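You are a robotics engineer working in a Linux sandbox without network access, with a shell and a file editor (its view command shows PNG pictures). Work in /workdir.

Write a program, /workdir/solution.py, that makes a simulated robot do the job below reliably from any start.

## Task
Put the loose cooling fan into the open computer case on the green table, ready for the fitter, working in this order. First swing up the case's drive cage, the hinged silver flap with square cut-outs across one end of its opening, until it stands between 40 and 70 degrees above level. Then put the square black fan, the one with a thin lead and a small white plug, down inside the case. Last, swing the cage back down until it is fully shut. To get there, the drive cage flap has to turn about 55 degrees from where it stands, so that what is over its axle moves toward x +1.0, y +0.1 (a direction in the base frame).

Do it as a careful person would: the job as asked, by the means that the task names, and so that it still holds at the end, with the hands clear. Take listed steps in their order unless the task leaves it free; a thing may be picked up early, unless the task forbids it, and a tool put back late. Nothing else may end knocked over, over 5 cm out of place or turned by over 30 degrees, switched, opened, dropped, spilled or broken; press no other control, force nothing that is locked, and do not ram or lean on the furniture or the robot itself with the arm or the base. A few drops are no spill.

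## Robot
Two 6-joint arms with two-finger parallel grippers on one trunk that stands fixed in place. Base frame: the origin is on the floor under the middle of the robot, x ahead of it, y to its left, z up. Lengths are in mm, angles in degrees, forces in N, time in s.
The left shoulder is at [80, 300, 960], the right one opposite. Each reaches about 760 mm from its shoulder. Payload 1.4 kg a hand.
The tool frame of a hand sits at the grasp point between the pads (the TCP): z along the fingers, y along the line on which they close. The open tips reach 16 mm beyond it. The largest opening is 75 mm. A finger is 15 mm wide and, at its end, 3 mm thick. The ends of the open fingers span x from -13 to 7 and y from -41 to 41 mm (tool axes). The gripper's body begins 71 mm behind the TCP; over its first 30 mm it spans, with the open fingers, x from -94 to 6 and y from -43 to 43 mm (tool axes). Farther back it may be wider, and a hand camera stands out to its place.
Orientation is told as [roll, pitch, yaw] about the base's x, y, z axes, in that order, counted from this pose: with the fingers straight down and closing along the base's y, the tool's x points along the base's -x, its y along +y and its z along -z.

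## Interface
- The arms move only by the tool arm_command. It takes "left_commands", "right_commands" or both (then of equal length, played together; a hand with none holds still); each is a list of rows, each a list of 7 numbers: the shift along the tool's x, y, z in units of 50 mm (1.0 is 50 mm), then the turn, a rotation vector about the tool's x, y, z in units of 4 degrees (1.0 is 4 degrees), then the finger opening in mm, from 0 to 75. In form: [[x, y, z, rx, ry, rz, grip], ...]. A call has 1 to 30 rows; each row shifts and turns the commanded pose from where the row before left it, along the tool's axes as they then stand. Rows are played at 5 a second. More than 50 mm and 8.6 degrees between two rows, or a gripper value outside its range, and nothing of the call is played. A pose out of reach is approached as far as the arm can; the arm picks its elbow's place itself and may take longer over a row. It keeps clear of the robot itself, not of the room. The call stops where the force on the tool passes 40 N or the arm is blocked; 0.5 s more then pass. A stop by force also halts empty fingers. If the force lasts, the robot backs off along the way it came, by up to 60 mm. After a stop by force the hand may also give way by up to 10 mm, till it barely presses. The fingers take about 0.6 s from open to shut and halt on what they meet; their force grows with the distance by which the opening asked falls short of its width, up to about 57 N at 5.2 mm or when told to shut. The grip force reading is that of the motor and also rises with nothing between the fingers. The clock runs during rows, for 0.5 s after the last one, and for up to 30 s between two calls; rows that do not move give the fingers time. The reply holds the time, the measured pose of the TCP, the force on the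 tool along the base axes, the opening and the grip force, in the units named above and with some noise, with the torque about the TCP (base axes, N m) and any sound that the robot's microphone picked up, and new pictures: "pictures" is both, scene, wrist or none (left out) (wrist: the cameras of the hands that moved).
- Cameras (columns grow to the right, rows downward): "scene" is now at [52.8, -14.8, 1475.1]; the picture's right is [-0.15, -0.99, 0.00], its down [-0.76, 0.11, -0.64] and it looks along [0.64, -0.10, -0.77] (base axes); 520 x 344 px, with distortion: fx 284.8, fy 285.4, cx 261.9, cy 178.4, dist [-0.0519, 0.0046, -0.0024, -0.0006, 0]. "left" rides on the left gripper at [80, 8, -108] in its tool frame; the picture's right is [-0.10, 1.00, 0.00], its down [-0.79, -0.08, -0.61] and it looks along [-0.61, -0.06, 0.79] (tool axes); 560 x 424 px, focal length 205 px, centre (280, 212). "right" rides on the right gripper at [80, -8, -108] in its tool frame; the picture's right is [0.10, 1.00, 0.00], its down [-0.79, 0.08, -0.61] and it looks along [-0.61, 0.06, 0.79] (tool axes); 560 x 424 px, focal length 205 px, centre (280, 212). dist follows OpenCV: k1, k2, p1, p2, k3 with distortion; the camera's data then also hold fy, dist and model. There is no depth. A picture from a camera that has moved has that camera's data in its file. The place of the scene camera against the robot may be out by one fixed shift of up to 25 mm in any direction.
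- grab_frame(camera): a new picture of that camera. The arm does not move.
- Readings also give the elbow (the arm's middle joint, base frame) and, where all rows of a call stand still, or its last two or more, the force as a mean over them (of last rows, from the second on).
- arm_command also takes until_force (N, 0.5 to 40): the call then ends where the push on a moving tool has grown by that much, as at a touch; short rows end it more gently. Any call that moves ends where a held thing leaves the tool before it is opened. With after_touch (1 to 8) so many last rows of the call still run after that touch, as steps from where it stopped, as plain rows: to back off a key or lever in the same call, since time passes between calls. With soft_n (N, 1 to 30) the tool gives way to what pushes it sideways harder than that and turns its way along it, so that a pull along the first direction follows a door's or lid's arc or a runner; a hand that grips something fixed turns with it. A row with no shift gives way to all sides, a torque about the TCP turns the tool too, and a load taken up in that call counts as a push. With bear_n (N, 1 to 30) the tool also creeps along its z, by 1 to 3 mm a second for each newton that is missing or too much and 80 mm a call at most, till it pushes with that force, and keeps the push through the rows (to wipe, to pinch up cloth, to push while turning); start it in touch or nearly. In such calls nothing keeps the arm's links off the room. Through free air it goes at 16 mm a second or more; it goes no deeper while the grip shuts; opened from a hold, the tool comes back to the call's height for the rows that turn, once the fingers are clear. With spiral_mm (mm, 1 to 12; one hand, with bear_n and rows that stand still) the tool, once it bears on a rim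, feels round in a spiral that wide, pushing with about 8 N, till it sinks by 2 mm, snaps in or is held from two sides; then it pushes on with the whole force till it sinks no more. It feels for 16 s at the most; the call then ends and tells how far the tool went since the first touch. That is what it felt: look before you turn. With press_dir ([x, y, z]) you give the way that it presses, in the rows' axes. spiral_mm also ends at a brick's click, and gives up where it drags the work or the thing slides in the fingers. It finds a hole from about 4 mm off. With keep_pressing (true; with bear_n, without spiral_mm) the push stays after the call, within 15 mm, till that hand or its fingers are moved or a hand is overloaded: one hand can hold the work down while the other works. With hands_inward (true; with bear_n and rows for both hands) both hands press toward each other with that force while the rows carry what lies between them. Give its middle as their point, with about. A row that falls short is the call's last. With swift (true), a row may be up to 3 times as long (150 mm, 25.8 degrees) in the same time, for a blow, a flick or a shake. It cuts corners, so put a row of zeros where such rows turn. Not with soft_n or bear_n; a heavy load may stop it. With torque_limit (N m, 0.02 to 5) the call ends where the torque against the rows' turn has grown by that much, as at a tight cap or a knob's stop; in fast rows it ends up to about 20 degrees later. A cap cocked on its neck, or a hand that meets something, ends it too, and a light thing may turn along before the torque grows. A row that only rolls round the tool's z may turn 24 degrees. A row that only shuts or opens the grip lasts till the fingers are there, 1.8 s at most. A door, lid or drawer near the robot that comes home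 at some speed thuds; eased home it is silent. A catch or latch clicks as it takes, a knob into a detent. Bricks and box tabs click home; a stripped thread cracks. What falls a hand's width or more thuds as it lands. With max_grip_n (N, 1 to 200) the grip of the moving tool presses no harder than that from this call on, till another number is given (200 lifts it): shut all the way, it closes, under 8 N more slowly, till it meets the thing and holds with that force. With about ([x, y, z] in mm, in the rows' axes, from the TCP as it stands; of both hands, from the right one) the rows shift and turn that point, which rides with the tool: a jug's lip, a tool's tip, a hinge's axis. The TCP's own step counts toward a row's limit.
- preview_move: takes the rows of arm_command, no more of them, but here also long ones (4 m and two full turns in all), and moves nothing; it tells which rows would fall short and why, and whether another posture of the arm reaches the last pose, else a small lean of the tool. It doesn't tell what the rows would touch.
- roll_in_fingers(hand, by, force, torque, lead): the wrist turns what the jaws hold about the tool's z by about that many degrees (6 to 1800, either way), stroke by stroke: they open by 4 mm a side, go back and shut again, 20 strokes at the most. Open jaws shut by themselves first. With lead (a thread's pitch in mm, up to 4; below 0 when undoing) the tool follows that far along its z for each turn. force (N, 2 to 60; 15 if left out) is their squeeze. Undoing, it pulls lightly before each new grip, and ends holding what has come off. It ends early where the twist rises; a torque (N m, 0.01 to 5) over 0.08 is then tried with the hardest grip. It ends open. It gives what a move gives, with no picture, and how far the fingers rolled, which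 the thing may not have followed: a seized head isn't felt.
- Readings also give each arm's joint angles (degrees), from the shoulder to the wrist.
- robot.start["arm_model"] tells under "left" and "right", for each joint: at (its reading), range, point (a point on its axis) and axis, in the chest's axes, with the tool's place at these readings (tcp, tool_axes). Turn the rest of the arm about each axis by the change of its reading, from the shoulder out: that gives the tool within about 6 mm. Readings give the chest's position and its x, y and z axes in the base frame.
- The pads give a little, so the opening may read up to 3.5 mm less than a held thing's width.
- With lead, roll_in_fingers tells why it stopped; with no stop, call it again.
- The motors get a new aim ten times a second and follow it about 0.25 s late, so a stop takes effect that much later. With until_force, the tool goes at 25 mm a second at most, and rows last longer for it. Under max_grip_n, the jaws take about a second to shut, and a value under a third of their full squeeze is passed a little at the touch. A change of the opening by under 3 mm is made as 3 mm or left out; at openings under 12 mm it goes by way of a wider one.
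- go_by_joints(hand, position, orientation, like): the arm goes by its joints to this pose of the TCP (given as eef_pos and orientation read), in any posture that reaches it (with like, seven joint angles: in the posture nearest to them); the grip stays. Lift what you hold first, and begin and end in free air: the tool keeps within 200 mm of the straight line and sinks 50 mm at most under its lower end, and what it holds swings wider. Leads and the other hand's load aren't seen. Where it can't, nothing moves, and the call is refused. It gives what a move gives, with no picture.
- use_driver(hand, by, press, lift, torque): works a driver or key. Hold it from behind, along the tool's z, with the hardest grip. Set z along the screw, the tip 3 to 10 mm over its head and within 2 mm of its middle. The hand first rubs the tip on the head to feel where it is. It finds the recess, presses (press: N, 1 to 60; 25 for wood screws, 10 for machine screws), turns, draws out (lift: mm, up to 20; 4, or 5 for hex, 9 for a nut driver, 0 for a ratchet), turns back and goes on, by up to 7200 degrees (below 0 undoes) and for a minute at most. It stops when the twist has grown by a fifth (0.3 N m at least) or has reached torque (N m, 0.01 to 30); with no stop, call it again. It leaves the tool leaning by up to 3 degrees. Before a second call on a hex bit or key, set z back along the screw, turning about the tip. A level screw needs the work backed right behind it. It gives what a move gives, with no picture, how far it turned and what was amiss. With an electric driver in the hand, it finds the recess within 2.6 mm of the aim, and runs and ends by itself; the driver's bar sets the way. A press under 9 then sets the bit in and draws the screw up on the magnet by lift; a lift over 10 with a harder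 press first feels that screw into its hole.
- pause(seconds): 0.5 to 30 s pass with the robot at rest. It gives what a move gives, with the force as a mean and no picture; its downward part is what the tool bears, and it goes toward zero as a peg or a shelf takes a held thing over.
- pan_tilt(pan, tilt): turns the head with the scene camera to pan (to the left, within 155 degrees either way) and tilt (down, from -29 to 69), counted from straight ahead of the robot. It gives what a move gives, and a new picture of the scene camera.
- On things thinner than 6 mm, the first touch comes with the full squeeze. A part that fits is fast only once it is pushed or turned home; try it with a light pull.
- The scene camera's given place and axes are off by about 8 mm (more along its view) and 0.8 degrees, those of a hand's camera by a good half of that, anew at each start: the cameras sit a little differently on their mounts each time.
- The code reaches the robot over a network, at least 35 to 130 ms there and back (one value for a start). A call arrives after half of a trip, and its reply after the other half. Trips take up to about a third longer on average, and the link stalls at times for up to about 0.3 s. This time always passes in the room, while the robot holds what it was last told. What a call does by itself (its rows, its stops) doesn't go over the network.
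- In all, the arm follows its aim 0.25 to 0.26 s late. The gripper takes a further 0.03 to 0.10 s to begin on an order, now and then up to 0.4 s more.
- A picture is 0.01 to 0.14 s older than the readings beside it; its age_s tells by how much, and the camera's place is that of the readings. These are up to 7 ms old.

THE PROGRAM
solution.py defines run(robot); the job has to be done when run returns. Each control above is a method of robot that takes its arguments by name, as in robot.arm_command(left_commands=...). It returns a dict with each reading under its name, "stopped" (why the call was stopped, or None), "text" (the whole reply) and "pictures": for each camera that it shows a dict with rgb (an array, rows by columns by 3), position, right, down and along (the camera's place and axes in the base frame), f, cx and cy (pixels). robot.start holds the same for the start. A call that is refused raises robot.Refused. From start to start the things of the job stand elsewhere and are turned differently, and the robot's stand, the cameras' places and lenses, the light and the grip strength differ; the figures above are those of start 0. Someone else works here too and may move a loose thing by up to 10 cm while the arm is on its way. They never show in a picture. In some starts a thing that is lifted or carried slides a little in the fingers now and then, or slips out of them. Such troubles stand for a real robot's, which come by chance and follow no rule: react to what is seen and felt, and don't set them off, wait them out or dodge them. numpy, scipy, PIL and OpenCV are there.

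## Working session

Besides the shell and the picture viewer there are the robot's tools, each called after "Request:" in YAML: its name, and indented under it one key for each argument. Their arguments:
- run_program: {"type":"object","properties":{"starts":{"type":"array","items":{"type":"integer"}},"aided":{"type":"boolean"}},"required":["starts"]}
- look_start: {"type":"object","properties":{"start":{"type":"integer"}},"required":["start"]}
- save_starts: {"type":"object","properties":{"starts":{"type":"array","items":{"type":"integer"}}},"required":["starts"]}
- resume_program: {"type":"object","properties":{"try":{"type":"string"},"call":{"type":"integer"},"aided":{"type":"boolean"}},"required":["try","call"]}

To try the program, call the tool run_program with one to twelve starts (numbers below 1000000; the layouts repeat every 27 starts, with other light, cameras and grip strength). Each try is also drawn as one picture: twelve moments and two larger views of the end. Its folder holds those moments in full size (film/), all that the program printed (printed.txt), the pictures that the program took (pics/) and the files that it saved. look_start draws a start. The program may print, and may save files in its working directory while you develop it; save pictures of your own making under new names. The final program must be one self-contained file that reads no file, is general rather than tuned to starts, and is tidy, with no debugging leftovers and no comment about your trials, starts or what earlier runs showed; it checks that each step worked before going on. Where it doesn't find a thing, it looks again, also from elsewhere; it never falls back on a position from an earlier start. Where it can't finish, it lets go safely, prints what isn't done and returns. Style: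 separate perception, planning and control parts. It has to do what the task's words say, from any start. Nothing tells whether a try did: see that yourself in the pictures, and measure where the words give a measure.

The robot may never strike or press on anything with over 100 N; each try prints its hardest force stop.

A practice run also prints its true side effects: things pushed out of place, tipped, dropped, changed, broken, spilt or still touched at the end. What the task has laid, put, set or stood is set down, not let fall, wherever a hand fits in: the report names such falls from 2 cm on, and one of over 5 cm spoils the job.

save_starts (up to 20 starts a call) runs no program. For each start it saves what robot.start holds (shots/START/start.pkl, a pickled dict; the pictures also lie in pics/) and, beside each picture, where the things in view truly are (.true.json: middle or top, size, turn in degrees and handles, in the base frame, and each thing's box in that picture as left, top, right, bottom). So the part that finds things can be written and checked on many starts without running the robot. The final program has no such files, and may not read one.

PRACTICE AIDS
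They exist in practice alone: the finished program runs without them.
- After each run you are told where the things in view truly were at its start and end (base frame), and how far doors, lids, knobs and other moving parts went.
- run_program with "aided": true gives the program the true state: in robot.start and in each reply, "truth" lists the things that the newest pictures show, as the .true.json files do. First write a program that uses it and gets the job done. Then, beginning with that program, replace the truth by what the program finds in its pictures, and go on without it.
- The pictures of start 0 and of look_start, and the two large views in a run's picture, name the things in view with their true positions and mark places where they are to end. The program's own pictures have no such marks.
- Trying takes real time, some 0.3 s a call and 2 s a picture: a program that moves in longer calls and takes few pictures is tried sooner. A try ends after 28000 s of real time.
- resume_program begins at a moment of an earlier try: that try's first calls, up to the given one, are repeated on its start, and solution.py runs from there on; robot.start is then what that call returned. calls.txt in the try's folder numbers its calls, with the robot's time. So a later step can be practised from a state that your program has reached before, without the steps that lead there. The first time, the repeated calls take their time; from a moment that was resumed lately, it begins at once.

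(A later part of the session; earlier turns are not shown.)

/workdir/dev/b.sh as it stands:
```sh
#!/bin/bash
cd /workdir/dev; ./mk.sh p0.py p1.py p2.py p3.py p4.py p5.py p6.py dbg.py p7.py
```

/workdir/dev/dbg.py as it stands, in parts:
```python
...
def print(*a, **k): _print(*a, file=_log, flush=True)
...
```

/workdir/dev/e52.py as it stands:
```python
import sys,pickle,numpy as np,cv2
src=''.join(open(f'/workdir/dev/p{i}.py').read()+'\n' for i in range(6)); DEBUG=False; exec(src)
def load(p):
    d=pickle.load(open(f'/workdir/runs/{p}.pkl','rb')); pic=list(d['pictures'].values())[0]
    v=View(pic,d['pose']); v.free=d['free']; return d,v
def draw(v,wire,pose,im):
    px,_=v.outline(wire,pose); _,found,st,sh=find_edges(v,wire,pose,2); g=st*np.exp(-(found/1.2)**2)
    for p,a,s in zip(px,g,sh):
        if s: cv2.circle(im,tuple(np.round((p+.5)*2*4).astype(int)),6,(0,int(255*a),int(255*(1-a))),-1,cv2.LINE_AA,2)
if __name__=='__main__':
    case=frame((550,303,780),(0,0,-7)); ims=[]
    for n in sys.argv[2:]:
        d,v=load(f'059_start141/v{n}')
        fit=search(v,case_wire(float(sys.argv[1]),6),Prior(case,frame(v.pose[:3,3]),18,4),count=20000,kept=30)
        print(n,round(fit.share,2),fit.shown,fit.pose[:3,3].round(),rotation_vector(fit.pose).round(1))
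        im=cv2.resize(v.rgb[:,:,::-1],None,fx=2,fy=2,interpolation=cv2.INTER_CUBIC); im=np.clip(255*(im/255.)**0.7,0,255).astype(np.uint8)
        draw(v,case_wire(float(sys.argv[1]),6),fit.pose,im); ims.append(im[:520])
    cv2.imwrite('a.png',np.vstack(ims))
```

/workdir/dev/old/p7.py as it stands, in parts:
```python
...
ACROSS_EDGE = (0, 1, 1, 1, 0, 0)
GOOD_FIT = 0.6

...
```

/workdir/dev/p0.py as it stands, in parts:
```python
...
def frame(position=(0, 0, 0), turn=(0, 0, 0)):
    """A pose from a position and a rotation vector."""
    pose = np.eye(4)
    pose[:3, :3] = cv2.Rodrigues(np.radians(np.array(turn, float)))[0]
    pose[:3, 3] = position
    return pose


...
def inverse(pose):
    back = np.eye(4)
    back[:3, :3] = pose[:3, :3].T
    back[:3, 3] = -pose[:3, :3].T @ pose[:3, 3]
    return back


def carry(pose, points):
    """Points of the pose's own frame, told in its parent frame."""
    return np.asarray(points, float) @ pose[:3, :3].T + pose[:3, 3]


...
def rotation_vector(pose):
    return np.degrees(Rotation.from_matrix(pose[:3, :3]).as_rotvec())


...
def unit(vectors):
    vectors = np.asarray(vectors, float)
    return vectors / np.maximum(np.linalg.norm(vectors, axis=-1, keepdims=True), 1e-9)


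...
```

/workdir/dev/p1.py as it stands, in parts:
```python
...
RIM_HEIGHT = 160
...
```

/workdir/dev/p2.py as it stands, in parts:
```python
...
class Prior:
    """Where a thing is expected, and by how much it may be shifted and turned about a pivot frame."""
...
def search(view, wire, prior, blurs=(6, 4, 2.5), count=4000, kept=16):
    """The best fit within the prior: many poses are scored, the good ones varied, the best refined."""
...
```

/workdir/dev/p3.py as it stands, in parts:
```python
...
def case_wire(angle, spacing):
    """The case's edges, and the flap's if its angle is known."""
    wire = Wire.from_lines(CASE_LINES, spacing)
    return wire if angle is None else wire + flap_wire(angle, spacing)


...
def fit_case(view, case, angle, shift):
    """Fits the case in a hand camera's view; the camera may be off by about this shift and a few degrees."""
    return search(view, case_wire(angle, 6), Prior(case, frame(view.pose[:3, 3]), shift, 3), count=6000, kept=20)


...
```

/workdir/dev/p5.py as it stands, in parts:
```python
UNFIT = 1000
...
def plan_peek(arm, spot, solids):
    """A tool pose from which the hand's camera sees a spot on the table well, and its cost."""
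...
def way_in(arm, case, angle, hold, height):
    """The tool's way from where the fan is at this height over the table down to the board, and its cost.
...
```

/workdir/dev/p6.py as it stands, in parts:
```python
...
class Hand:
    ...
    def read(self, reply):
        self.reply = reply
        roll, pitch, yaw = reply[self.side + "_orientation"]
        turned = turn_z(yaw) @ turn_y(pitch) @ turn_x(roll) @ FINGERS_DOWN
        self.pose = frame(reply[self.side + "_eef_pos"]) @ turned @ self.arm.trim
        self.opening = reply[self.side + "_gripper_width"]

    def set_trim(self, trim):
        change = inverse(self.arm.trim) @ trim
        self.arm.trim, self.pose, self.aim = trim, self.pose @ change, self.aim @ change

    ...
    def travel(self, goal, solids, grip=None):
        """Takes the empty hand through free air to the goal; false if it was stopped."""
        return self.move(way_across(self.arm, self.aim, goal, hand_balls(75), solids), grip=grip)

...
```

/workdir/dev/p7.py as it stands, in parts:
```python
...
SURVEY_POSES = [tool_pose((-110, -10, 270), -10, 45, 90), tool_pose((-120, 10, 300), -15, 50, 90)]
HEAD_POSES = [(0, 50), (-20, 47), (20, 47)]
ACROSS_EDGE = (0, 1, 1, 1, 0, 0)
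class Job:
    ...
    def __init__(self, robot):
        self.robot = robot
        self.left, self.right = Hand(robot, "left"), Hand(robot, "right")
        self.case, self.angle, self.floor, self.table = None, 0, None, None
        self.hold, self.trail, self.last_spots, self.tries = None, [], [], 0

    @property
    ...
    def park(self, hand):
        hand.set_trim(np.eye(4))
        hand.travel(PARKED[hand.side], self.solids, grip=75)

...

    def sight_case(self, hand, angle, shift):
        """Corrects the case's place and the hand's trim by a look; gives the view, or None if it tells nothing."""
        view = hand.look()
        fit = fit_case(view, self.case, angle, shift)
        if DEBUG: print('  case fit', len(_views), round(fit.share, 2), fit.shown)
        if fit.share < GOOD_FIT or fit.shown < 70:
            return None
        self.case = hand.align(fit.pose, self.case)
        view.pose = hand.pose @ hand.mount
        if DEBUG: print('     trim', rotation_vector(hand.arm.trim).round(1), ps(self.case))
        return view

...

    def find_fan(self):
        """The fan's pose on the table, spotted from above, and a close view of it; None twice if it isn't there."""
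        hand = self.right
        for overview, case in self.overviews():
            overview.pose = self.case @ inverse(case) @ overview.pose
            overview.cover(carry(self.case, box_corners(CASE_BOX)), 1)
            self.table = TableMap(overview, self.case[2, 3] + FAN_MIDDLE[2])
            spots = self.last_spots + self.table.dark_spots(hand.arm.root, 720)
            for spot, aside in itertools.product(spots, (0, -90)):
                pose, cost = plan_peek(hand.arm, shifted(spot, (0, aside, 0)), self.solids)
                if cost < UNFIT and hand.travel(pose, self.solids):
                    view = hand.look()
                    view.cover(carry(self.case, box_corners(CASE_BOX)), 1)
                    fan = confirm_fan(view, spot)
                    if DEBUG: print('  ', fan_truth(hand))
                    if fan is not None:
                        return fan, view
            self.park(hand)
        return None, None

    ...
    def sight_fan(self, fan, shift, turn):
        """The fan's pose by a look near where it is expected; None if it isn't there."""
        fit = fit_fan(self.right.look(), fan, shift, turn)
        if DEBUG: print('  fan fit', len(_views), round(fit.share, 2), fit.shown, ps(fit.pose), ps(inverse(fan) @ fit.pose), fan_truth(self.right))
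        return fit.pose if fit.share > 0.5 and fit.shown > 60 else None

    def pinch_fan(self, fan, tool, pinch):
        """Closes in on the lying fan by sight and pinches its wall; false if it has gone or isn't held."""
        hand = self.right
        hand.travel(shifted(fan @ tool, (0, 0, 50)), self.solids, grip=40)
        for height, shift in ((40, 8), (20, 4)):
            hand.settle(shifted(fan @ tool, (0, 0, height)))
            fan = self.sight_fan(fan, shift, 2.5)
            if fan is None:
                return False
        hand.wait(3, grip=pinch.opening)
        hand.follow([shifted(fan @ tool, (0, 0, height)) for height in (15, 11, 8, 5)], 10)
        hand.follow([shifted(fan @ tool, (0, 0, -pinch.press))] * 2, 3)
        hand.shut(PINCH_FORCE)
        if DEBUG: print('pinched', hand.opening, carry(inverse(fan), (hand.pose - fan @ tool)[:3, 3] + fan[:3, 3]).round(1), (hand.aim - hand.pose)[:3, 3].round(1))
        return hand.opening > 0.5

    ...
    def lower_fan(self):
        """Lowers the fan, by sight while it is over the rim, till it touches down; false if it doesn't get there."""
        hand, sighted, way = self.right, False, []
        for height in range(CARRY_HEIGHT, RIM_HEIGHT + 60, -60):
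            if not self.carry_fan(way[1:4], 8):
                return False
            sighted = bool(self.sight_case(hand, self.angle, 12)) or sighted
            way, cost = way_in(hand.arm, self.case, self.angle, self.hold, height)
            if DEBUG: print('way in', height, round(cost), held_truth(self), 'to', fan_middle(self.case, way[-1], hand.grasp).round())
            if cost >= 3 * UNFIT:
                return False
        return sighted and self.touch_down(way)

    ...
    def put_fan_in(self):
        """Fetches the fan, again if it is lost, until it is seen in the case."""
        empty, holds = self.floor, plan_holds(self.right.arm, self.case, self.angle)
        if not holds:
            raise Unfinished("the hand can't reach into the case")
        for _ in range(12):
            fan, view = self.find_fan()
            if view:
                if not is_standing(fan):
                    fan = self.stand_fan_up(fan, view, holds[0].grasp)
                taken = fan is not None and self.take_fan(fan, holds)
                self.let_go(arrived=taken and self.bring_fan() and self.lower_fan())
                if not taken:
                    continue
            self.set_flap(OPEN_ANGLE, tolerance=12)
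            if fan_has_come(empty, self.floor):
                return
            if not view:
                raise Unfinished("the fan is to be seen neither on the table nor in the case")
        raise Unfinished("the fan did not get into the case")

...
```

```bash
cd /workdir/dev; python3 - <<'E'
s=open('p7.py').read()
def rep(a,b):
    global s
    assert s.count(a)==1,(a,s.count(a)); s=s.replace(a,b)
rep("""        self.hold, self.trail, self.last_spots, self.tries = None, [], [], 0
""","""        self.hold, self.bearings, self.trail, self.last_spots, self.tries = None, None, [], [], 0
""")
rep("""HEAD_POSES =""","""WAY_IN_SPOT = frame((-70, -110, RIM_HEIGHT))
HEAD_POSES =""")
rep("""    def find_fan(self):
""","""    def take_bearings(self):
        \"\"\"Notes the case's place and the right hand's trim as that hand, still empty, finds them over the case.\"\"\"
        hand = self.right
        pose, cost = plan_peek(hand.arm, self.case @ WAY_IN_SPOT, self.solids)
        if cost < UNFIT and hand.travel(pose, self.solids) and self.sight_case(hand, self.angle, 15):
            self.bearings = self.case, hand.arm.trim
        self.park(hand)

    def find_fan(self):
""")
rep("""            return False
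        down, cost = way_in(""","""            return False
        if self.bearings:
            self.case, trim = self.bearings
            hand.set_trim(trim)
        down, cost = way_in(""")
rep("""        hand, sighted, way = self.right, False, []
""","""        hand, sighted, way = self.right, self.bearings is not None, []
""")
rep("""        for _ in range(12):
            fan, view = self.find_fan()
""","""        self.take_bearings()
        for _ in range(12):
            fan, view = self.find_fan()
""")
open('p7.py','w').write(s)
E
diff old6/p7.py p7.py; ./b.sh
```

```text
6a7
> WAY_IN_SPOT = frame((-70, -110, RIM_HEIGHT))
18c19
<         self.hold, self.trail, self.last_spots, self.tries = None, [], [], 0
---
>         self.hold, self.bearings, self.trail, self.last_spots, self.tries = None, None, [], [], 0
81a83,90
>     def take_bearings(self):
>         """Notes the case's place and the right hand's trim as that hand, still empty, finds them over the case."""
>         hand = self.right
>         pose, cost = plan_peek(hand.arm, self.case @ WAY_IN_SPOT, self.solids)
>         if cost < UNFIT and hand.travel(pose, self.solids) and self.sight_case(hand, self.angle, 15):
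>             self.bearings = self.case, hand.arm.trim
>         self.park(hand)
> 
256a266,268
>         if self.bearings:
>             self.case, trim = self.bearings
>             hand.set_trim(trim)
264c276
<         hand, sighted, way = self.right, False, []
---
>         hand, sighted, way = self.right, self.bearings is not None, []
337a350
>         self.take_bearings()
```

Request:
run_program:
  starts: [141,137,116,100]
  aided: true

```text
start 141: the program ran to its end; ended at 647 s after 357 calls; force stops 0; side effects: none; picture: runs/060_start141/film.png
truly, at the start (base frame, mm): drive cage flap middle [637.0, 272.0, 932.0], turned to -0.0 degrees (shut 0.0, open 95.0); case fan middle [579.0, 2.0, 794.0], turned 121.0 degrees; computer case middle [550.0, 303.0, 860.0], turned -97.0 degrees; processor fan rotor middle [477.0, 291.0, 844.0], turned to -0.0 degrees (shut 0.0, open 360.0); card slot cover middle [365.0, 216.0, 841.0], turned -97.0 degrees; power supply fan rotor middle [400.0, 444.0, 883.0], turned to 0.0 degrees (shut 0.0, open 360.0); low-profile memory module middle [550.0, 283.0, 805.0], turned -97.0 degrees; fan plug middle [470.0, -104.0, 782.0], turned 180.0 degrees; dust brush middle [677.0, -210.0, 786.0], turned -180.0 degrees; graphics card middle [692.0, -342.0, 787.0], turned -180.0 degrees; fan lead middle [554.0, -45.0, 782.0]; fan rotor middle [579.0, 2.0, 796.0], turned to 0.0 degrees (shut 0.0, open 360.0); top grey drawer cabinet drawer middle [528.0, -230.0, 537.0], slid to 0.0 (shut 0.0, open 315.0); pass stamp middle [680.0, -30.0, 815.0], turned -100.0 degrees; top blue drawer cabinet drawer middle [528.0, 110.0, 537.0], slid to 0.0 (shut 0.0, open 315.0)
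truly, at the end (base frame, mm): drive cage flap middle [637.0, 272.0, 932.0], turned to -0.0 degrees (shut 0.0, open 95.0); case fan middle [432.0, 194.0, 843.0], turned -177.0 degrees; computer case middle [550.0, 303.0, 860.0], turned -97.0 degrees; card slot cover middle [365.0, 216.0, 841.0], turned -97.0 degrees; processor fan rotor middle [477.0, 291.0, 844.0], turned to 0.0 degrees (shut 0.0, open 360.0); fan rotor middle [430.0, 194.0, 843.0], turned to 6.4 degrees (shut 0.0, open 360.0); kitchen scale middle [530.0, 620.0, 789.0], turned -90.0 degrees; fan lead middle [488.0, 193.0, 846.0]; low-profile memory module middle [550.0, 283.0, 805.0], turned -97.0 degrees; graphics card middle [692.0, -342.0, 787.0], turned -180.0 degrees; fan plug middle [488.0, 194.0, 796.0], turned 105.0 degrees; dust brush middle [677.0, -210.0, 786.0], turned -180.0 degrees
truly, parts that move: drive cage flap turns from 0 (shut) to 95 (open) degrees: -0 at the start, -0 to 57.4 on the way, -0 at the end; processor fan rotor turns from 0 (shut) to 360 (open) degrees: -0 at the start, -0 to -0 on the way, 0 at the end; power supply fan rotor turns from 0 (shut) to 360 (open) degrees: 0 at the start, 0 to 0 on the way, 0 at the end; fan rotor turns from 0 (shut) to 360 (open) degrees: 0 at the start, 0 to 9.4 on the way, 6.4 at the end; top grey drawer cabinet drawer slides from 0 (shut) to 315 (open) mm: 0 at the start, 0 to 0 on the way, 0 at the end; top blue drawer cabinet drawer slides from 0 (shut) to 315 (open) mm: 0 at the start, 0 to 0 on the way, 0 at the end; kitchen scale tare button slides from 0 (shut) to 2 (open) mm: -0 at the start, -0 to -0 on the way, -0 at the end

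start 137: the program ran to its end; ended at 348 s after 186 calls; force stops 0; side effects: none; picture: runs/060_start137/film.png
truly, at the start (base frame, mm): drive cage flap middle [613.0, 296.0, 932.0], turned to -0.0 degrees (shut 0.0, open 95.0); case fan middle [564.0, -46.0, 792.0], turned -151.0 degrees; computer case middle [522.0, 309.0, 860.0], turned -85.0 degrees; processor fan rotor middle [453.0, 283.0, 844.0], turned to -0.0 degrees (shut 0.0, open 360.0); card slot cover middle [358.0, 186.0, 841.0], turned -85.0 degrees; low-profile memory module middle [525.0, 289.0, 805.0], turned -85.0 degrees; fan plug middle [470.0, -104.0, 783.0], turned -180.0 degrees; dust brush middle [677.0, -210.0, 786.0], turned -180.0 degrees; graphics card middle [692.0, -342.0, 787.0], turned -180.0 degrees; fan rotor middle [564.0, -46.0, 794.0], turned to -0.0 degrees (shut 0.0, open 360.0); fan lead middle [502.0, -14.0, 781.0]; top grey drawer cabinet drawer middle [528.0, -230.0, 537.0], slid to 0.0 (shut 0.0, open 315.0); pass stamp middle [680.0, -30.0, 815.0], turned -100.0 degrees; top blue drawer cabinet drawer middle [528.0, 110.0, 537.0], slid to 0.0 (shut 0.0, open 315.0)
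truly, at the end (base frame, mm): drive cage flap middle [613.0, 296.0, 932.0], turned to -0.0 degrees (shut 0.0, open 95.0); case fan middle [433.0, 222.0, 842.0], turned -177.0 degrees; computer case middle [522.0, 309.0, 860.0], turned -85.0 degrees; power supply fan rotor middle [347.0, 417.0, 883.0], turned to -0.0 degrees (shut 0.0, open 360.0); fan lead middle [403.0, 232.0, 864.0]; processor fan rotor middle [453.0, 283.0, 844.0], turned to 0.0 degrees (shut 0.0, open 360.0); card slot cover middle [358.0, 186.0, 841.0], turned -85.0 degrees; fan rotor middle [433.0, 221.0, 842.0], turned to 6.3 degrees (shut 0.0, open 360.0); low-profile memory module middle [525.0, 289.0, 805.0], turned -85.0 degrees; kitchen scale middle [530.0, 620.0, 789.0], turned -90.0 degrees; graphics card middle [692.0, -342.0, 787.0], turned -180.0 degrees
truly, parts that move: drive cage flap turns from 0 (shut) to 95 (open) degrees: -0 at the start, -0 to 57.6 on the way, -0 at the end; processor fan rotor turns from 0 (shut) to 360 (open) degrees: -0 at the start, -0 to -0 on the way, 0 at the end; fan rotor turns from 0 (shut) to 360 (open) degrees: -0 at the start, -15.6 to 7 on the way, 6.3 at the end; top grey drawer cabinet drawer slides from 0 (shut) to 315 (open) mm: 0 at the start, 0 to 0 on the way, 0 at the end; top blue drawer cabinet drawer slides from 0 (shut) to 315 (open) mm: 0 at the start, 0 to 0 on the way, 0 at the end; power supply fan rotor turns from 0 (shut) to 360 (open) degrees: 0 at the start, 0 to 0 on the way, -0 at the end; kitchen scale tare button slides from 0 (shut) to 2 (open) mm: -0 at the start, -0 to -0 on the way, -0 at the end

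start 116: the program ran to its end; ended at 414 s after 218 calls; force stops 0; side effects: none; picture: runs/060_start116/film.png
truly, at the start (base frame, mm): drive cage flap middle [768.0, 17.0, 932.0], turned to -0.0 degrees (shut 0.0, open 95.0); case fan middle [556.0, -230.0, 792.0], turned 118.0 degrees; computer case middle [678.0, 35.0, 860.0], turned -89.0 degrees; kitchen scale tare button middle [544.0, 315.0, 799.0], slid to -0.0 (shut 0.0, open 2.0); power supply fan rotor middle [510.0, 155.0, 883.0], turned to 0.0 degrees (shut 0.0, open 360.0); fan rotor middle [556.0, -230.0, 794.0], turned to 0.0 degrees (shut 0.0, open 360.0); fan plug middle [570.0, -354.0, 783.0], turned -180.0 degrees; fan lead middle [614.0, -270.0, 781.0]; card slot cover middle [507.0, -77.0, 841.0], turned -89.0 degrees; kitchen scale middle [630.0, 370.0, 789.0], turned -90.0 degrees; processor fan rotor middle [607.0, 14.0, 844.0], turned to -0.0 degrees (shut 0.0, open 360.0); pass stamp middle [780.0, -280.0, 815.0], turned -100.0 degrees; low-profile memory module middle [680.0, 15.0, 805.0], turned -89.0 degrees; top blue drawer cabinet drawer middle [628.0, -140.0, 537.0], slid to 0.0 (shut 0.0, open 315.0)
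truly, at the end (base frame, mm): drive cage flap middle [768.0, 17.0, 932.0], turned to -0.0 degrees (shut 0.0, open 95.0); case fan middle [571.0, -74.0, 843.0], turned -136.0 degrees; computer case middle [678.0, 35.0, 860.0], turned -89.0 degrees; power supply fan rotor middle [510.0, 155.0, 883.0], turned to 0.0 degrees (shut 0.0, open 360.0); card slot cover middle [507.0, -77.0, 841.0], turned -89.0 degrees; kitchen scale middle [630.0, 370.0, 789.0], turned -90.0 degrees
truly, parts that move: drive cage flap turns from 0 (shut) to 95 (open) degrees: -0 at the start, -0 to 52.4 on the way, -0 at the end; kitchen scale tare button slides from 0 (shut) to 2 (open) mm: -0 at the start, -0 to -0 on the way, -0 at the end; power supply fan rotor turns from 0 (shut) to 360 (open) degrees: 0 at the start, 0 to 0 on the way, 0 at the end; fan rotor turns from 0 (shut) to 360 (open) degrees: 0 at the start, -60.3 to 145.3 on the way, 144.8 at the end; processor fan rotor turns from 0 (shut) to 360 (open) degrees: -0 at the start, -0 to -0 on the way, 0 at the end; top blue drawer cabinet drawer slides from 0 (shut) to 315 (open) mm: 0 at the start, 0 to 0 on the way, 0 at the end; top grey drawer cabinet drawer slides from 0 (shut) to 315 (open) mm: 0 at the start, 0 to 0 on the way, 0 at the end; second blue drawer cabinet drawer slides from 0 (shut) to 315 (open) mm: 0 at the start, 0 to 0 on the way, 0 at the end

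start 100: the program ran to its end; ended at 370 s after 194 calls; force stops 0; side effects: none; picture: runs/060_start100/film.png
truly, at the start (base frame, mm): drive cage flap middle [766.0, 123.0, 932.0], turned to -0.0 degrees (shut 0.0, open 95.0); case fan middle [600.0, -161.0, 792.0], turned 49.0 degrees; computer case middle [676.0, 145.0, 860.0], turned -91.0 degrees; power supply fan rotor middle [512.0, 269.0, 883.0], turned to 0.0 degrees (shut 0.0, open 360.0); fan plug middle [570.0, -254.0, 783.0], turned -180.0 degrees; fan lead middle [594.0, -227.0, 799.0]; fan rotor middle [600.0, -161.0, 794.0], turned to -0.0 degrees (shut 0.0, open 360.0); card slot cover middle [501.0, 37.0, 841.0], turned -91.0 degrees; processor fan rotor middle [605.0, 125.0, 844.0], turned to -0.0 degrees (shut 0.0, open 360.0); kitchen scale middle [630.0, 470.0, 789.0], turned -90.0 degrees; dust brush middle [777.0, -360.0, 786.0], turned -180.0 degrees; pass stamp middle [780.0, -180.0, 815.0], turned -100.0 degrees; low-profile memory module middle [678.0, 125.0, 805.0], turned -91.0 degrees; top grey drawer cabinet drawer middle [628.0, -380.0, 537.0], slid to 0.0 (shut 0.0, open 315.0); graphics card middle [792.0, -492.0, 787.0], turned -180.0 degrees
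truly, at the end (base frame, mm): drive cage flap middle [766.0, 123.0, 932.0], turned to -0.0 degrees (shut 0.0, open 95.0); case fan middle [579.0, 13.0, 834.0], turned 3.0 degrees; computer case middle [676.0, 145.0, 860.0], turned -91.0 degrees; power supply fan rotor middle [512.0, 269.0, 883.0], turned to 0.0 degrees (shut 0.0, open 360.0); kitchen scale middle [630.0, 470.0, 789.0], turned -90.0 degrees
truly, parts that move: drive cage flap turns from 0 (shut) to 95 (open) degrees: -0 at the start, -0 to 57.4 on the way, -0 at the end; power supply fan rotor turns from 0 (shut) to 360 (open) degrees: 0 at the start, 0 to 0 on the way, 0 at the end; fan rotor turns from 0 (shut) to 360 (open) degrees: -0 at the start, -17.2 to 10 on the way, -12.4 at the end; processor fan rotor turns from 0 (shut) to 360 (open) degrees: -0 at the start, -0 to -0 on the way, 0 at the end; top grey drawer cabinet drawer slides from 0 (shut) to 315 (open) mm: 0 at the start, 0 to 0 on the way, 0 at the end; kitchen scale tare button slides from 0 (shut) to 2 (open) mm: -0 at the start, -0 to -0 on the way, -0 at the end; top blue drawer cabinet drawer slides from 0 (shut) to 315 (open) mm: 0 at the start, 0 to 0 on the way, 0 at the end; second blue drawer cabinet drawer slides from 0 (shut) to 315 (open) mm: 0 at the start, 0 to 0 on the way, 0 at the end
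```

```bash
cd /workdir/runs; for r in 060_start141 060_start137 060_start116 060_start100; do echo "== $r"; sed -n '/^holds/,$p' $r/log.txt | grep "^holds\|^hold \|case fit\|trim\|^way in [0-9]* [0-9]\|^way up\|^down\|^out\|HELD\|STOP\|change\|^standing\|^pinched\|^clasped\|thud\|  roll" | sed 's/  */ /g' | cut -c1-125 | awk '/^out/{print; skip=1; next} /^hold|^standing/{skip=0} !skip'; done
```

```text
== 060_start141
holds 12 (25, 38, 90):59 (25, 32, 90):64 (25, 44, 90):70
 case fit 5 0.61 390
 trim [0.9 2.7 1.6] [549.2 315.2 790.9][-0. -0. -6.5]
standing 24 270 0 45 roll 90 0 foot 90 0.0 [ 0. -80. 0.] [ 43. 63. 78. -50. -58. -90.] [56.]
pinched 1.3 [ 4.2 -0.4 -0.8] [ -8. -4.1 -20.5]
 roll 141.6 [-0.7 -2.1 5. ] 1.3 true [583.0, -75.0, 843.0] y-106.0 t91 z[ 22. 105.]
hold (25, 38, 90) [ 59. 64. 70. 71. 76. 3354.]
clasped 24.9 [-2. 0. 0.7][-0.1 -0.2 0.1]
way up 2176
 case fit 12 0.0 0
way in 420 72 fan [-66. -67. 419.] t114 true [-58. -48. 401.] t113 z[348. 455.] to [-104. -118. 68.]
 case fit 13 0.0 0
way in 360 71 fan [-64. -69. 361.] t115 true [-56. -49. 342.] t114 z[289. 396.] to [-104. -118. 68.]
 case fit 14 0.46 81
way in 300 71 fan [-63. -67. 290.] t111 true [-57. -52. 270.] t110 z[214. 327.] to [-104. -118. 68.]
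 case fit 15 0.54 194
way in 240 70 fan [ -61. -100. 241.] t108 true [-57. -88. 223.] t106 z[165. 280.] to [-104. -118. 68.]
 carry 246.5 [ -78. -111. 112.] err [10. 3. 25.] lag 49 w 24.6 HELD
down 0 46 fan [ -78. -111. 112.] t97 true [ -73. -111. 99.] t96 z[ 46. 152.]
 carry 257.8 [-76. -99. 117.] err [ 5. 5. 21.] lag 38 w 24.6 HELD
down 10 52 fan [-75. -99. 117.] t98 true [-73. -98. 104.] t96 z[ 50. 157.]
 carry 271.3 [ -81. -119. 107.] err [ 8. 5. 21.] lag 39 w 24.6 HELD
down -10 41 fan [ -81. -119. 107.] t98 true [ -76. -120. 95.] t96 z[ 44. 147.]
 carry 288.0 [ -87. -106. 99.] err [ 8. 9. 23.] lag 59 w 24.6 HELD
down 0 33 fan [ -87. -106. 100.] t97 true [ -82. -111. 91.] t96 z[ 42. 139.]
out true [588.0, -69.0, 821.0] y-147.0 t90 z[ 0. 82.]
hold (25, 38, 90) [ 59. 3086. 70. 71. 76. 3464.]
clasped 25.1 [ 0.6 -0.2 0.8][0.1 0.2 0.5]
way up 2148
 case fit 26 0.0 0
way in 420 72 fan [-66. -68. 420.] t114 true [-60. -56. 405.] t113 z[350. 460.] to [-104. -118. 68.]
 case fit 27 0.0 0
way in 360 71 fan [-65. -69. 363.] t115 true [-60. -56. 347.] t114 z[292. 403.] to [-104. -118. 68.]
 case fit 28 0.46 71
way in 300 71 fan [-63. -68. 293.] t112 true [-59. -59. 278.] t110 z[221. 336.] to [-104. -118. 68.]
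 case fit 29 0.54 194
way in 240 70 fan [-62. -99. 240.] t108 true [-59. -93. 227.] t106 z[169. 284.] to [-104. -118. 68.]
 carry 531.6 [-102. -109. 62.] err [ 2. 8. 19.] lag 39 w 24.9 HELD
down 0 -6 fan [-102. -109. 61.] t93 true [-101. -121. 65.] t91 z[ 22. 108.]
out true [432.0, 194.0, 843.0] y-177.0 t90 z[ 23. 103.]
== 060_start137
holds 31 (25, 32, 0):56 (-25, 56, 0):57 (25, 38, 90):58
 case fit 5 0.86 403
 trim [ 1.3 -1.9 -2. ] [528.6 305.2 776.9][0. 0. 5.1]
standing 18 90 180 35 roll 90 0 foot 270 0.0 [ 0. 0. -12.] [ 6. 64. 77. -51. 63. 90.] [63.]
pinched 1.4 [-6.6 1.6 -0.9] [-13.1 -7.5 -19.8]
 roll 132.6 [-0.5 2.1 3.6] 1.4 true [555.0, -35.0, 838.0] y-164.0 t91 z[ 16. 100.]
hold (25, 32, 0) [56. 57. 58. 58. 60. 60.]
clasped 24.8 [ 0.2 -0.7 3.7][ 0. -0. 0.]
way up 2090
 case fit 12 0.0 0
way in 420 65 fan [-63. -62. 413.] t59 true [-72. -63. 416.] t121 z[363. 469.] to [-113. -104. 71.]
 case fit 13 0.96 35
way in 360 64 fan [-65. -63. 359.] t59 true [-73. -63. 361.] t121 z[309. 413.] to [-113. -104. 71.]
 case fit 14 0.96 74
 trim [-0.4 -1.8 -1.1] [535.7 304. 775.9][0. 0. 5.1]
way in 300 58 fan [-73. -73. 285.] t65 true [-74. -74. 286.] t114 z[229. 343.] to [-109. -104. 75.]
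 case fit 15 0.93 134
 trim [-0. -2.2 -1.2] [532.5 304.8 776. ][0. 0. 5.1]
way in 240 56 fan [-73. -92. 238.] t76 true [-74. -92. 240.] t103 z[183. 298.] to [-109. -104. 75.]
 carry 236.6 [-97. -99. 68.] err [10. 5. 19.] lag 44 w 24.8 HELD
down 0 -6 fan [-97. -99. 68.] t88 true [-100. -100. 76.] t91 z[ 31. 122.]
out true [433.0, 222.0, 842.0] y-177.0 t68 z[ 17. 107.]
== 060_start116
holds 41 (0, 20, 0):11 (0, 26, 0):11 (0, 32, 0):13
 case fit 5 0.79 389
 trim [1.5 0.4 1. ] [681.9 39. 780.9][-0. 0. 0.8]
standing 75 270 0 25 roll 0 0 foot 270 0.0 [ 0. -60. 0.] [ -3. 44. 63. 48. 5. -11.] [57.]
pinched 1.3 [6.5 0.5 1.1] [-10.9 -5.5 -21.8]
 roll 132.6 [-2.7 2.3 -4.3] 1.3 true [550.0, -285.0, 806.0] y98.0 t1 z[12. 40.] plug [569.0, -354.0, 783.0]
out true [554.0, -287.0, 794.0] y97.0 t2 z[ 0. 27.] plug [569.0, -354.0, 783.0]
standing 34 90 180 15 roll 90 0 foot 270 0.0 [ 20. 0. -24.] [-21. 62. 83. -55. 74. 90.] [52.]
pinched 1.3 [-7.4 3. 1.6] [-16.8 2.3 -21.9]
 roll 191.1 [1.3 0.7 8.2] 1.3 true [580.0, -281.0, 845.0] y-5.0 t89 z[ 23. 106.] plug [567.0, -354.0, 782.0]
hold (0, 20, 0) [11. 11. 13. 16. 18. 19.]
clasped 24.2 [-4.5 1.9 -0.4][-0.2 -0.5 -0.1]
way up 2088
 case fit 17 0.98 23
way in 420 22 fan [-68. -60. 420.] t71 true [-67. -56. 413.] t107 z[356. 471.] to [-113. -104. 65.]
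 case fit 18 0.87 86
 trim [1.7 0.9 0.5] [695.2 19.3 778. ][0. 0. 0.8]
way in 360 20 fan [-82. -40. 363.] t71 true [-69. -54. 353.] t107 z[296. 410.] to [-112. -105. 65.]
 case fit 19 0.74 128
 trim [1.4 0.5 0.4] [681.3 32.8 782.7][0. 0. 0.8]
way in 300 21 fan [-51. -88. 284.] t76 true [-53. -89. 279.] t102 z[221. 337.] to [-114. -105. 65.]
 case fit 20 0.69 186
 trim [1.3 0.2 0.4] [683.8 35.3 783.4][-0. 0. 0.8]
way in 240 21 fan [-70. -94. 231.] t78 true [-70. -93. 228.] t100 z[172. 285.] plug [ 4. -82. 42.] to [-112. -105. 65.]
down 0 -7 fan [-106. -103. 59.] t90 true [-109. -105. 63.] t87 z[ 23. 104.]
out true [571.0, -74.0, 843.0] y-136.0 t90 z[ 23. 103.]
== 060_start100
holds 27 (0, 44, 0):33 (0, 50, 0):33 (-25, 50, 0):36
 case fit 5 0.85 402
 trim [-0. -3. 2.5] [684.8 144.5 773.2][-0. -0. -0.8]
standing 39 0 0 45 roll 90 0 foot 180 0.0 [ 80. -100. 12.] [ 18. 64. 80. -54. -37. -90.] [57.]
pinched 1.3 [ 5.2 -0.6 -0. ] [ -8.2 -3.1 -19.9]
 roll 131.2 [-1.4 -2.8 1.9] 1.3 true [674.0, -269.0, 843.0] y24.0 t88 z[ 21. 106.] plug [587.0, -283.0, 785.0]
hold (0, 44, 0) [ 33. 33. 36. 3454. 3228. 3640.]
clasped 24.1 [-0.4 0. 1.9][ 0.3 -0.1 -0.1]
way up 2091
 case fit 12 0.0 0
way in 420 47 fan [-70. -76. 422.] t65 true [-77. -74. 427.] t63 z[371. 483.] to [-101. -102. 72.]
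 case fit 13 0.99 28
way in 360 45 fan [-75. -74. 376.] t66 true [-82. -71. 381.] t63 z[325. 437.] to [-101. -102. 72.]
 case fit 14 0.83 78
 trim [-0.3 -1.5 3.6] [684.6 158.1 768.5][-0. -0. -0.8]
way in 300 40 fan [-72. -84. 302.] t72 true [-77. -65. 301.] t69 z[247. 356.] to [ -98. -104. 75.]
 case fit 15 0.7 128
 trim [-1.2 -2.3 3.2] [684. 141.5 772.3][-0. -0. -0.8]
way in 240 62 fan [-68. -73. 253.] t75 true [-71. -73. 256.] t72 z[200. 311.] to [-105. -105. 67.]
down 0 -5 fan [ -95. -102. 63.] t87 true [ -93. -101. 64.] t83 z[ 23. 105.]
out true [579.0, 13.0, 834.0] y3.0 t38 z[16. 92.]
```

```bash
cd /workdir/dev; cat > e55.py <<'E'
from e52 import *
ims=[]
d,v=load('060_start141/v05'); pic=d['pictures']['right']; print({k:pic[k] for k in pic if k!='rgb'}, v.rgb.mean(), v.tone.std())
case=frame((557,299,775),(0,0,-6.5)); w=case_wire(57,6)
for cnt in (6000,30000):
    fit=search(v,w,Prior(case,frame(v.pose[:3,3]),15,3),count=cnt,kept=20)
    print(round(fit.share,2),fit.shown,round(fit.merit),fit.pose[:3,3].round(),rotation_vector(fit.pose).round(1))
im=cv2.resize(v.rgb[:,:,::-1],None,fx=2,fy=2,interpolation=cv2.INTER_CUBIC); im=np.clip(255*(im/255.)**0.7,0,255).astype(np.uint8)
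draw(v,w,fit.pose,im); cv2.imwrite('a.png',im[:600])
E
python3 e55.py; grep "^flap\|^calib" ../runs/060_start141/log.txt
```

```text
{'position': array([ 345.7,   39.8, 1061. ]), 'right': array([-0.7808,  0.6213, -0.067 ]), 'down': array([0.0235, 0.1364, 0.9903]), 'along': array([ 0.6243,  0.7717, -0.1211]), 'f': 205.4, 'cx': 280.0, 'cy': 212.0, 'age_s': 0.119} 69.9721108490566 0.48058316
0.61 391 82 [553. 326. 801.] [ 1.8 -2.1 -4.8]
0.61 390 81 [553. 326. 801.] [ 1.8 -2.1 -4.8]
calib left 0.77 [-1.6  1.2  3. ]
calib left 0.96 [-1.8  1.3  2.4]
calib right 0.87 [ 2.2 -3.6 -0.9]
flap 0.0 0.9 true -0.0
flap 57.5 0.86 true 57.4
flap 56.0 0.79 true 55.7
flap 55.0 0.82 true 55.1
flap 55.0 0.85 true 55.1
flap 0.0 0.92 true -0.0
```

View /workdir/dev/a.png

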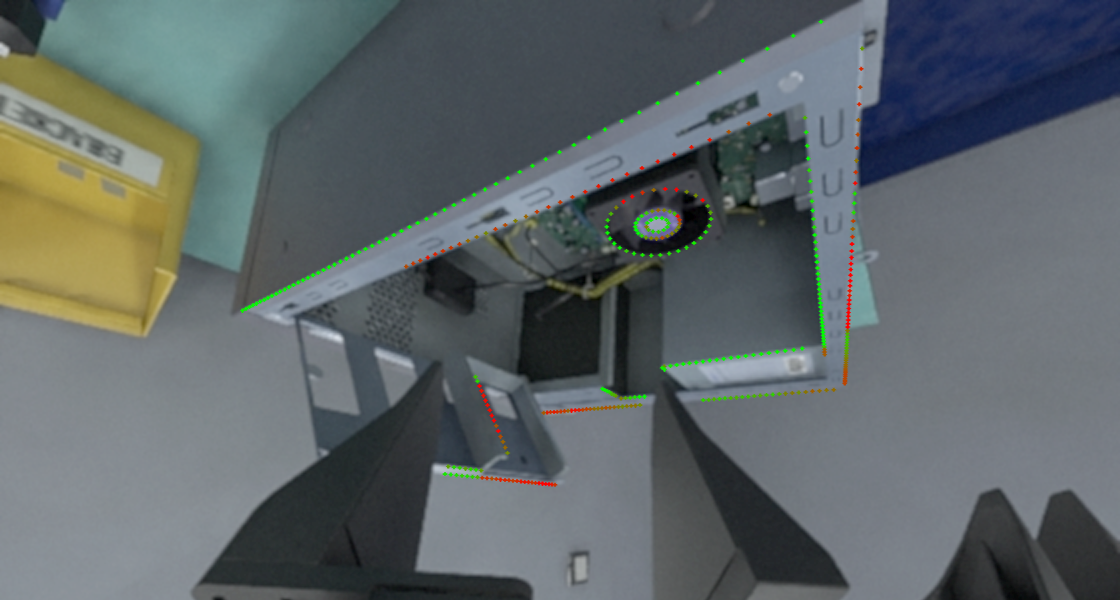

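```bash
cd /workdir/dev; nproc; cat > e56.py <<'E'
from e52 import *
import re,glob,os
from multiprocessing import Pool
cv2.setNumThreads(1)
jobs=[]
for r in sorted(glob.glob('/workdir/runs/0[456][04579]_start*')):
    if not os.path.exists(r+'/log.txt') or int(os.path.basename(r)[:3])<47 or '055' in r: continue
    L=open(r+'/log.txt').read().split('\n'); ang=55
    for i,l in enumerate(L):
        m=re.match(r'flap ([\d.]+)',l)
        if m: ang=float(m[1])
        m=re.match(r'\s+case fit (\d+) ([\d.]+) (\d+)',l)
        if m and 'trim' in L[i+1] and int(m[3])>=100:
            n=[float(x) for x in re.findall(r'-?\d+\.\d*',L[i+1])]
            if L[i+2].startswith('way in'): jobs.append((os.path.basename(r)+'/v%02d'%int(m[1]),ang,frame(n[3:6],n[6:9])))
def work(j):
    p,ang,case=j; d,v=load(p); ref=fit_case(v,case,ang,8); out=[]
    rng=np.random.default_rng(len(p)+int(case[0,3]*10))
    spot=carry(inverse(ref.pose)@d['tool'],(0,0,30))
    for mag in (15,30,45,60):
        g=frame(v.pose[:3,3])@frame(unit(rng.normal(size=3))*mag,rng.normal(size=3)*2)@frame(-v.pose[:3,3])@ref.pose
        f=fit_case(v,g,ang,12)
        out.append((mag,np.linalg.norm(carry(inverse(f.pose)@d['tool'],(0,0,30))-spot),f.share,f.shown,ref.share,ref.shown))
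    return out
with Pool(os.cpu_count()) as P: R=np.array(sum(P.map(work,jobs),[]))
np.save('/tmp/R.npy',R); print(len(jobs))
for lo,hi in ((70,100),(100,150),(150,400)):
    S=R[(R[:,3]>=lo)&(R[:,3]<hi)]; bad=S[:,1]>15
    print(lo,hi,'right',(~bad).sum(),np.sort(S[~bad,2])[:8].round(2),'wrong',bad.sum(),[(round(a,2),round(e)) for a,e in sorted(zip(S[bad,2],S[bad,1]))[::-1][:10]])
for mag in (15,30,45,60): print(mag,(R[R[:,0]==mag,1]<15).mean().round(2))
E
time python3 e56.py
```

```text
2
53
70 100 right 0 [] wrong 4 [(np.float64(0.81), 39), (np.float64(0.7), 32), (np.float64(0.67), 51), (np.float64(0.54), 63)]
100 150 right 54 [0.6  0.61 0.64 0.66 0.67 0.67 0.69 0.69] wrong 24 [(np.float64(0.82), 18), (np.float64(0.8), 23), (np.float64(0.76), 19), (np.float64(0.74), 27), (np.float64(0.7), 25), (np.float64(0.7), 39), (np.float64(0.67), 39), (np.float64(0.66), 45), (np.float64(0.65), 31), (np.float64(0.64), 18)]
150 400 right 100 [0.47 0.49 0.54 0.56 0.59 0.59 0.62 0.63] wrong 30 [(np.float64(0.66), 20), (np.float64(0.64), 50), (np.float64(0.64), 22), (np.float64(0.63), 40), (np.float64(0.63), 21), (np.float64(0.62), 24), (np.float64(0.6), 16), (np.float64(0.59), 45), (np.float64(0.58), 53), (np.float64(0.58), 21)]
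15 0.98
30 0.89
45 0.66
60 0.38
real	5m46.871s
user	10m11.076s
sys	0m31.237s
```

```bash
cd /workdir/dev; cat > e57.py <<'E'
from e52 import *
from multiprocessing import Pool
cv2.setNumThreads(1)
J=[('060_start141/v05',57.5,frame((549,315,791),(0,0,-6.5))),('060_start137/v05',57,frame((528.6,305,777),(0,0,5))),('060_start116/v05',52,frame((682,39,781),(0,0,.8))),('060_start100/v05',57,frame((685,144.5,773),(0,0,-.8)))]
def work(j):
    p,ang,case=j; d,v=load(p); ref=fit_case(v,case,ang,8); out=[]; rng=np.random.default_rng(int(case[0,3]))
    spot=carry(inverse(ref.pose)@d['tool'],(0,0,130))
    for mag in (25,25,35,35,45,45,80,110):
        g=frame(v.pose[:3,3])@frame(unit(rng.normal(size=3))*mag,rng.normal(size=3)*2.5)@frame(-v.pose[:3,3])@ref.pose
        f=fit_case(v,g,ang,18); out.append(f"{mag}:{np.linalg.norm(carry(inverse(f.pose)@d['tool'],(0,0,130))-spot):.0f}/{f.share:.2f}")
    return p,round(ref.share,2),' '.join(out)
with Pool(2) as P:
    for r in P.map(work,J): print(*r)
E
python3 e57.py; python3 - <<'E'
def edit(f,pairs):
    s=open(f).read()
    for a,b in pairs:
        assert s.count(a)==1,(a,s.count(a)); s=s.replace(a,b)
    open(f,'w').write(s)
import glob
f=[f for f in glob.glob('/workdir/dev/p?.py') if 'GOOD_FIT = 0.6' in open(f).read()][0]
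edit(f,[('GOOD_FIT = 0.6','GOOD_FIT, FAIR_FIT = 0.6, 0.5')])
edit('/workdir/dev/p7.py',[
("def sight_case(self, hand, angle, shift):","def sight_case(self, hand, angle, shift, least=GOOD_FIT):"),
("if fit.share < GOOD_FIT or fit.shown < 70:","if fit.share < least or fit.shown < 100:"),
("self.sight_case(hand, self.angle, 15):","self.sight_case(hand, self.angle, 18, FAIR_FIT):"),
("fit.share > 0.5 and fit.shown > 60","fit.share > FAIR_FIT and fit.shown > 60"),
("""        hand, sighted, way = self.right, self.bearings is not None, []
""","""        hand, sighted, way = self.right, self.bearings is not None, []
"""),
("""            sighted = bool(self.sight_case(hand, self.angle, 12)) or sighted
""","""            if self.sight_case(hand, self.angle, 12, FAIR_FIT if sighted else GOOD_FIT):
                sighted = True
"""),
])
E
./b.sh; grep -h "case fit" ../runs/05[4790]_*/log.txt ../runs/060*/log.txt | awk '$5>=70 && $5<180' | wc -l; for r in ../runs/054_* ../runs/060_*; do grep "case fit [234] " $r/log.txt | awk '{printf "%s/%s ", $4, $5}'; done
```

```text
060_start141/v05 0.61 25:1/0.61 25:0/0.61 35:1/0.61 35:0/0.61 45:0/0.61 45:1/0.61 80:1/0.61 110:25/0.34
060_start137/v05 0.86 25:0/0.86 25:0/0.86 35:0/0.85 35:0/0.86 45:0/0.86 45:0/0.86 80:0/0.86 110:50/0.46
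060_start116/v05 0.8 25:0/0.80 25:0/0.80 35:0/0.80 35:0/0.79 45:0/0.79 45:0/0.79 80:23/0.47 110:35/0.42
060_start100/v05 0.85 25:0/0.85 25:0/0.85 35:0/0.85 35:0/0.85 45:0/0.85 45:0/0.85 80:0/0.85 110:24/0.54
57
0.85/174 0.81/251 0.82/190 0.81/210 0.85/233 0.85/191 0.89/193 0.87/235 0.88/186 0.78/176 0.78/235 0.75/172 0.86/198 0.86/224 0.87/184 0.9/193 0.87/219 0.87/171 0.76/189 0.78/250 0.74/178 0.87/221 0.87/235 0.84/181 0.83/199 0.83/255 0.81/198 0.7/194 0.74/242 0.69/189 0.88/219 0.87/232 0.84/181 0.71/208 0.77/244 0.75/190 0.86/208 0.87/241 0.84/181 
```

Request:
run_program:
  starts: [141,114]
  aided: true

```text
start 141: the program ran to its end; ended at 369 s after 191 calls; force stops 0; side effects: none; picture: runs/061_start141/film.png
truly, at the start (base frame, mm): drive cage flap middle [637.0, 272.0, 932.0], turned to -0.0 degrees (shut 0.0, open 95.0); case fan middle [579.0, 2.0, 794.0], turned 121.0 degrees; computer case middle [550.0, 303.0, 860.0], turned -97.0 degrees; processor fan rotor middle [477.0, 291.0, 844.0], turned to -0.0 degrees (shut 0.0, open 360.0); card slot cover middle [365.0, 216.0, 841.0], turned -97.0 degrees; power supply fan rotor middle [400.0, 444.0, 883.0], turned to 0.0 degrees (shut 0.0, open 360.0); low-profile memory module middle [550.0, 283.0, 805.0], turned -97.0 degrees; fan plug middle [470.0, -104.0, 782.0], turned 180.0 degrees; dust brush middle [677.0, -210.0, 786.0], turned -180.0 degrees; graphics card middle [692.0, -342.0, 787.0], turned -180.0 degrees; fan lead middle [554.0, -45.0, 782.0]; fan rotor middle [579.0, 2.0, 796.0], turned to 0.0 degrees (shut 0.0, open 360.0); top grey drawer cabinet drawer middle [528.0, -230.0, 537.0], slid to 0.0 (shut 0.0, open 315.0); pass stamp middle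 [680.0, -30.0, 815.0], turned -100.0 degrees; top blue drawer cabinet drawer middle [528.0, 110.0, 537.0], slid to 0.0 (shut 0.0, open 315.0)
truly, at the end (base frame, mm): drive cage flap middle [637.0, 272.0, 932.0], turned to -0.0 degrees (shut 0.0, open 95.0); case fan middle [398.0, 186.0, 816.0], turned 171.0 degrees; computer case middle [550.0, 303.0, 860.0], turned -97.0 degrees; card slot cover middle [365.0, 216.0, 841.0], turned -97.0 degrees; processor fan rotor middle [477.0, 291.0, 844.0], turned to 33.4 degrees (shut 0.0, open 360.0); fan plug middle [474.0, 262.0, 857.0], turned 69.0 degrees; fan rotor middle [398.0, 186.0, 818.0], turned to -7.8 degrees (shut 0.0, open 360.0); kitchen scale middle [530.0, 620.0, 789.0], turned -90.0 degrees; fan lead middle [477.0, 204.0, 825.0]; graphics card middle [692.0, -342.0, 787.0], turned -180.0 degrees; low-profile memory module middle [550.0, 283.0, 805.0], turned -97.0 degrees; dust brush middle [677.0, -210.0, 786.0], turned -180.0 degrees
truly, parts that move: drive cage flap turns from 0 (shut) to 95 (open) degrees: -0 at the start, -0 to 55.3 on the way, -0 at the end; processor fan rotor turns from 0 (shut) to 360 (open) degrees: -0 at the start, -0.2 to 33.5 on the way, 33.4 at the end; power supply fan rotor turns from 0 (shut) to 360 (open) degrees: 0 at the start, 0 to 0 on the way, 0 at the end; fan rotor turns from 0 (shut) to 360 (open) degrees: 0 at the start, -24.2 to 0 on the way, -7.8 at the end; top grey drawer cabinet drawer slides from 0 (shut) to 315 (open) mm: 0 at the start, 0 to 0 on the way, 0 at the end; top blue drawer cabinet drawer slides from 0 (shut) to 315 (open) mm: 0 at the start, 0 to 0 on the way, 0 at the end; kitchen scale tare button slides from 0 (shut) to 2 (open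) mm: -0 at the start, -0 to -0 on the way, -0 at the end; second blue drawer cabinet drawer slides from 0 (shut) to 315 (open) mm: 0 at the start, 0 to 0 on the way, 0 at the end

start 114: the program ran to its end; ended at 357 s after 189 calls; force stops 0; side effects: none; picture: runs/061_start114/film.png
truly, at the start (base frame, mm): drive cage flap middle [637.0, 272.0, 932.0], turned to -0.0 degrees (shut 0.0, open 95.0); case fan middle [579.0, 2.0, 794.0], turned 121.0 degrees; computer case middle [550.0, 303.0, 860.0], turned -97.0 degrees; processor fan rotor middle [477.0, 291.0, 844.0], turned to -0.0 degrees (shut 0.0, open 360.0); card slot cover middle [365.0, 216.0, 841.0], turned -97.0 degrees; power supply fan rotor middle [400.0, 444.0, 883.0], turned to 0.0 degrees (shut 0.0, open 360.0); low-profile memory module middle [550.0, 283.0, 805.0], turned -97.0 degrees; fan plug middle [470.0, -104.0, 782.0], turned 180.0 degrees; dust brush middle [677.0, -210.0, 786.0], turned -180.0 degrees; graphics card middle [692.0, -342.0, 787.0], turned -180.0 degrees; fan lead middle [554.0, -45.0, 782.0]; fan rotor middle [579.0, 2.0, 796.0], turned to 0.0 degrees (shut 0.0, open 360.0); top grey drawer cabinet drawer middle [528.0, -230.0, 537.0], slid to 0.0 (shut 0.0, open 315.0); pass stamp middle [680.0, -30.0, 815.0], turned -100.0 degrees; top blue drawer cabinet drawer middle [528.0, 110.0, 537.0], slid to 0.0 (shut 0.0, open 315.0)
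truly, at the end (base frame, mm): drive cage flap middle [637.0, 272.0, 932.0], turned to -0.0 degrees (shut 0.0, open 95.0); case fan middle [402.0, 193.0, 826.0], turned -9.0 degrees; computer case middle [550.0, 303.0, 860.0], turned -97.0 degrees; processor fan rotor middle [477.0, 291.0, 844.0], turned to -0.0 degrees (shut 0.0, open 360.0); card slot cover middle [365.0, 216.0, 841.0], turned -97.0 degrees; fan rotor middle [402.0, 193.0, 824.0], turned to 2.5 degrees (shut 0.0, open 360.0); kitchen scale middle [530.0, 620.0, 789.0], turned -90.0 degrees; fan lead middle [411.0, 180.0, 837.0]; low-profile memory module middle [550.0, 283.0, 805.0], turned -97.0 degrees; graphics card middle [692.0, -342.0, 787.0], turned -180.0 degrees; dust brush middle [677.0, -210.0, 786.0], turned -180.0 degrees
truly, parts that move: drive cage flap turns from 0 (shut) to 95 (open) degrees: -0 at the start, -0 to 57.4 on the way, -0 at the end; processor fan rotor turns from 0 (shut) to 360 (open) degrees: -0 at the start, -0 to -0 on the way, -0 at the end; power supply fan rotor turns from 0 (shut) to 360 (open) degrees: 0 at the start, 0 to 0 on the way, 0 at the end; fan rotor turns from 0 (shut) to 360 (open) degrees: 0 at the start, -0.5 to 10 on the way, 2.5 at the end; top grey drawer cabinet drawer slides from 0 (shut) to 315 (open) mm: 0 at the start, 0 to 0 on the way, 0 at the end; top blue drawer cabinet drawer slides from 0 (shut) to 315 (open) mm: 0 at the start, 0 to 0 on the way, 0 at the end; kitchen scale tare button slides from 0 (shut) to 2 (open) mm: -0 at the start, -0 to -0 on the way, -0 at the end
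```

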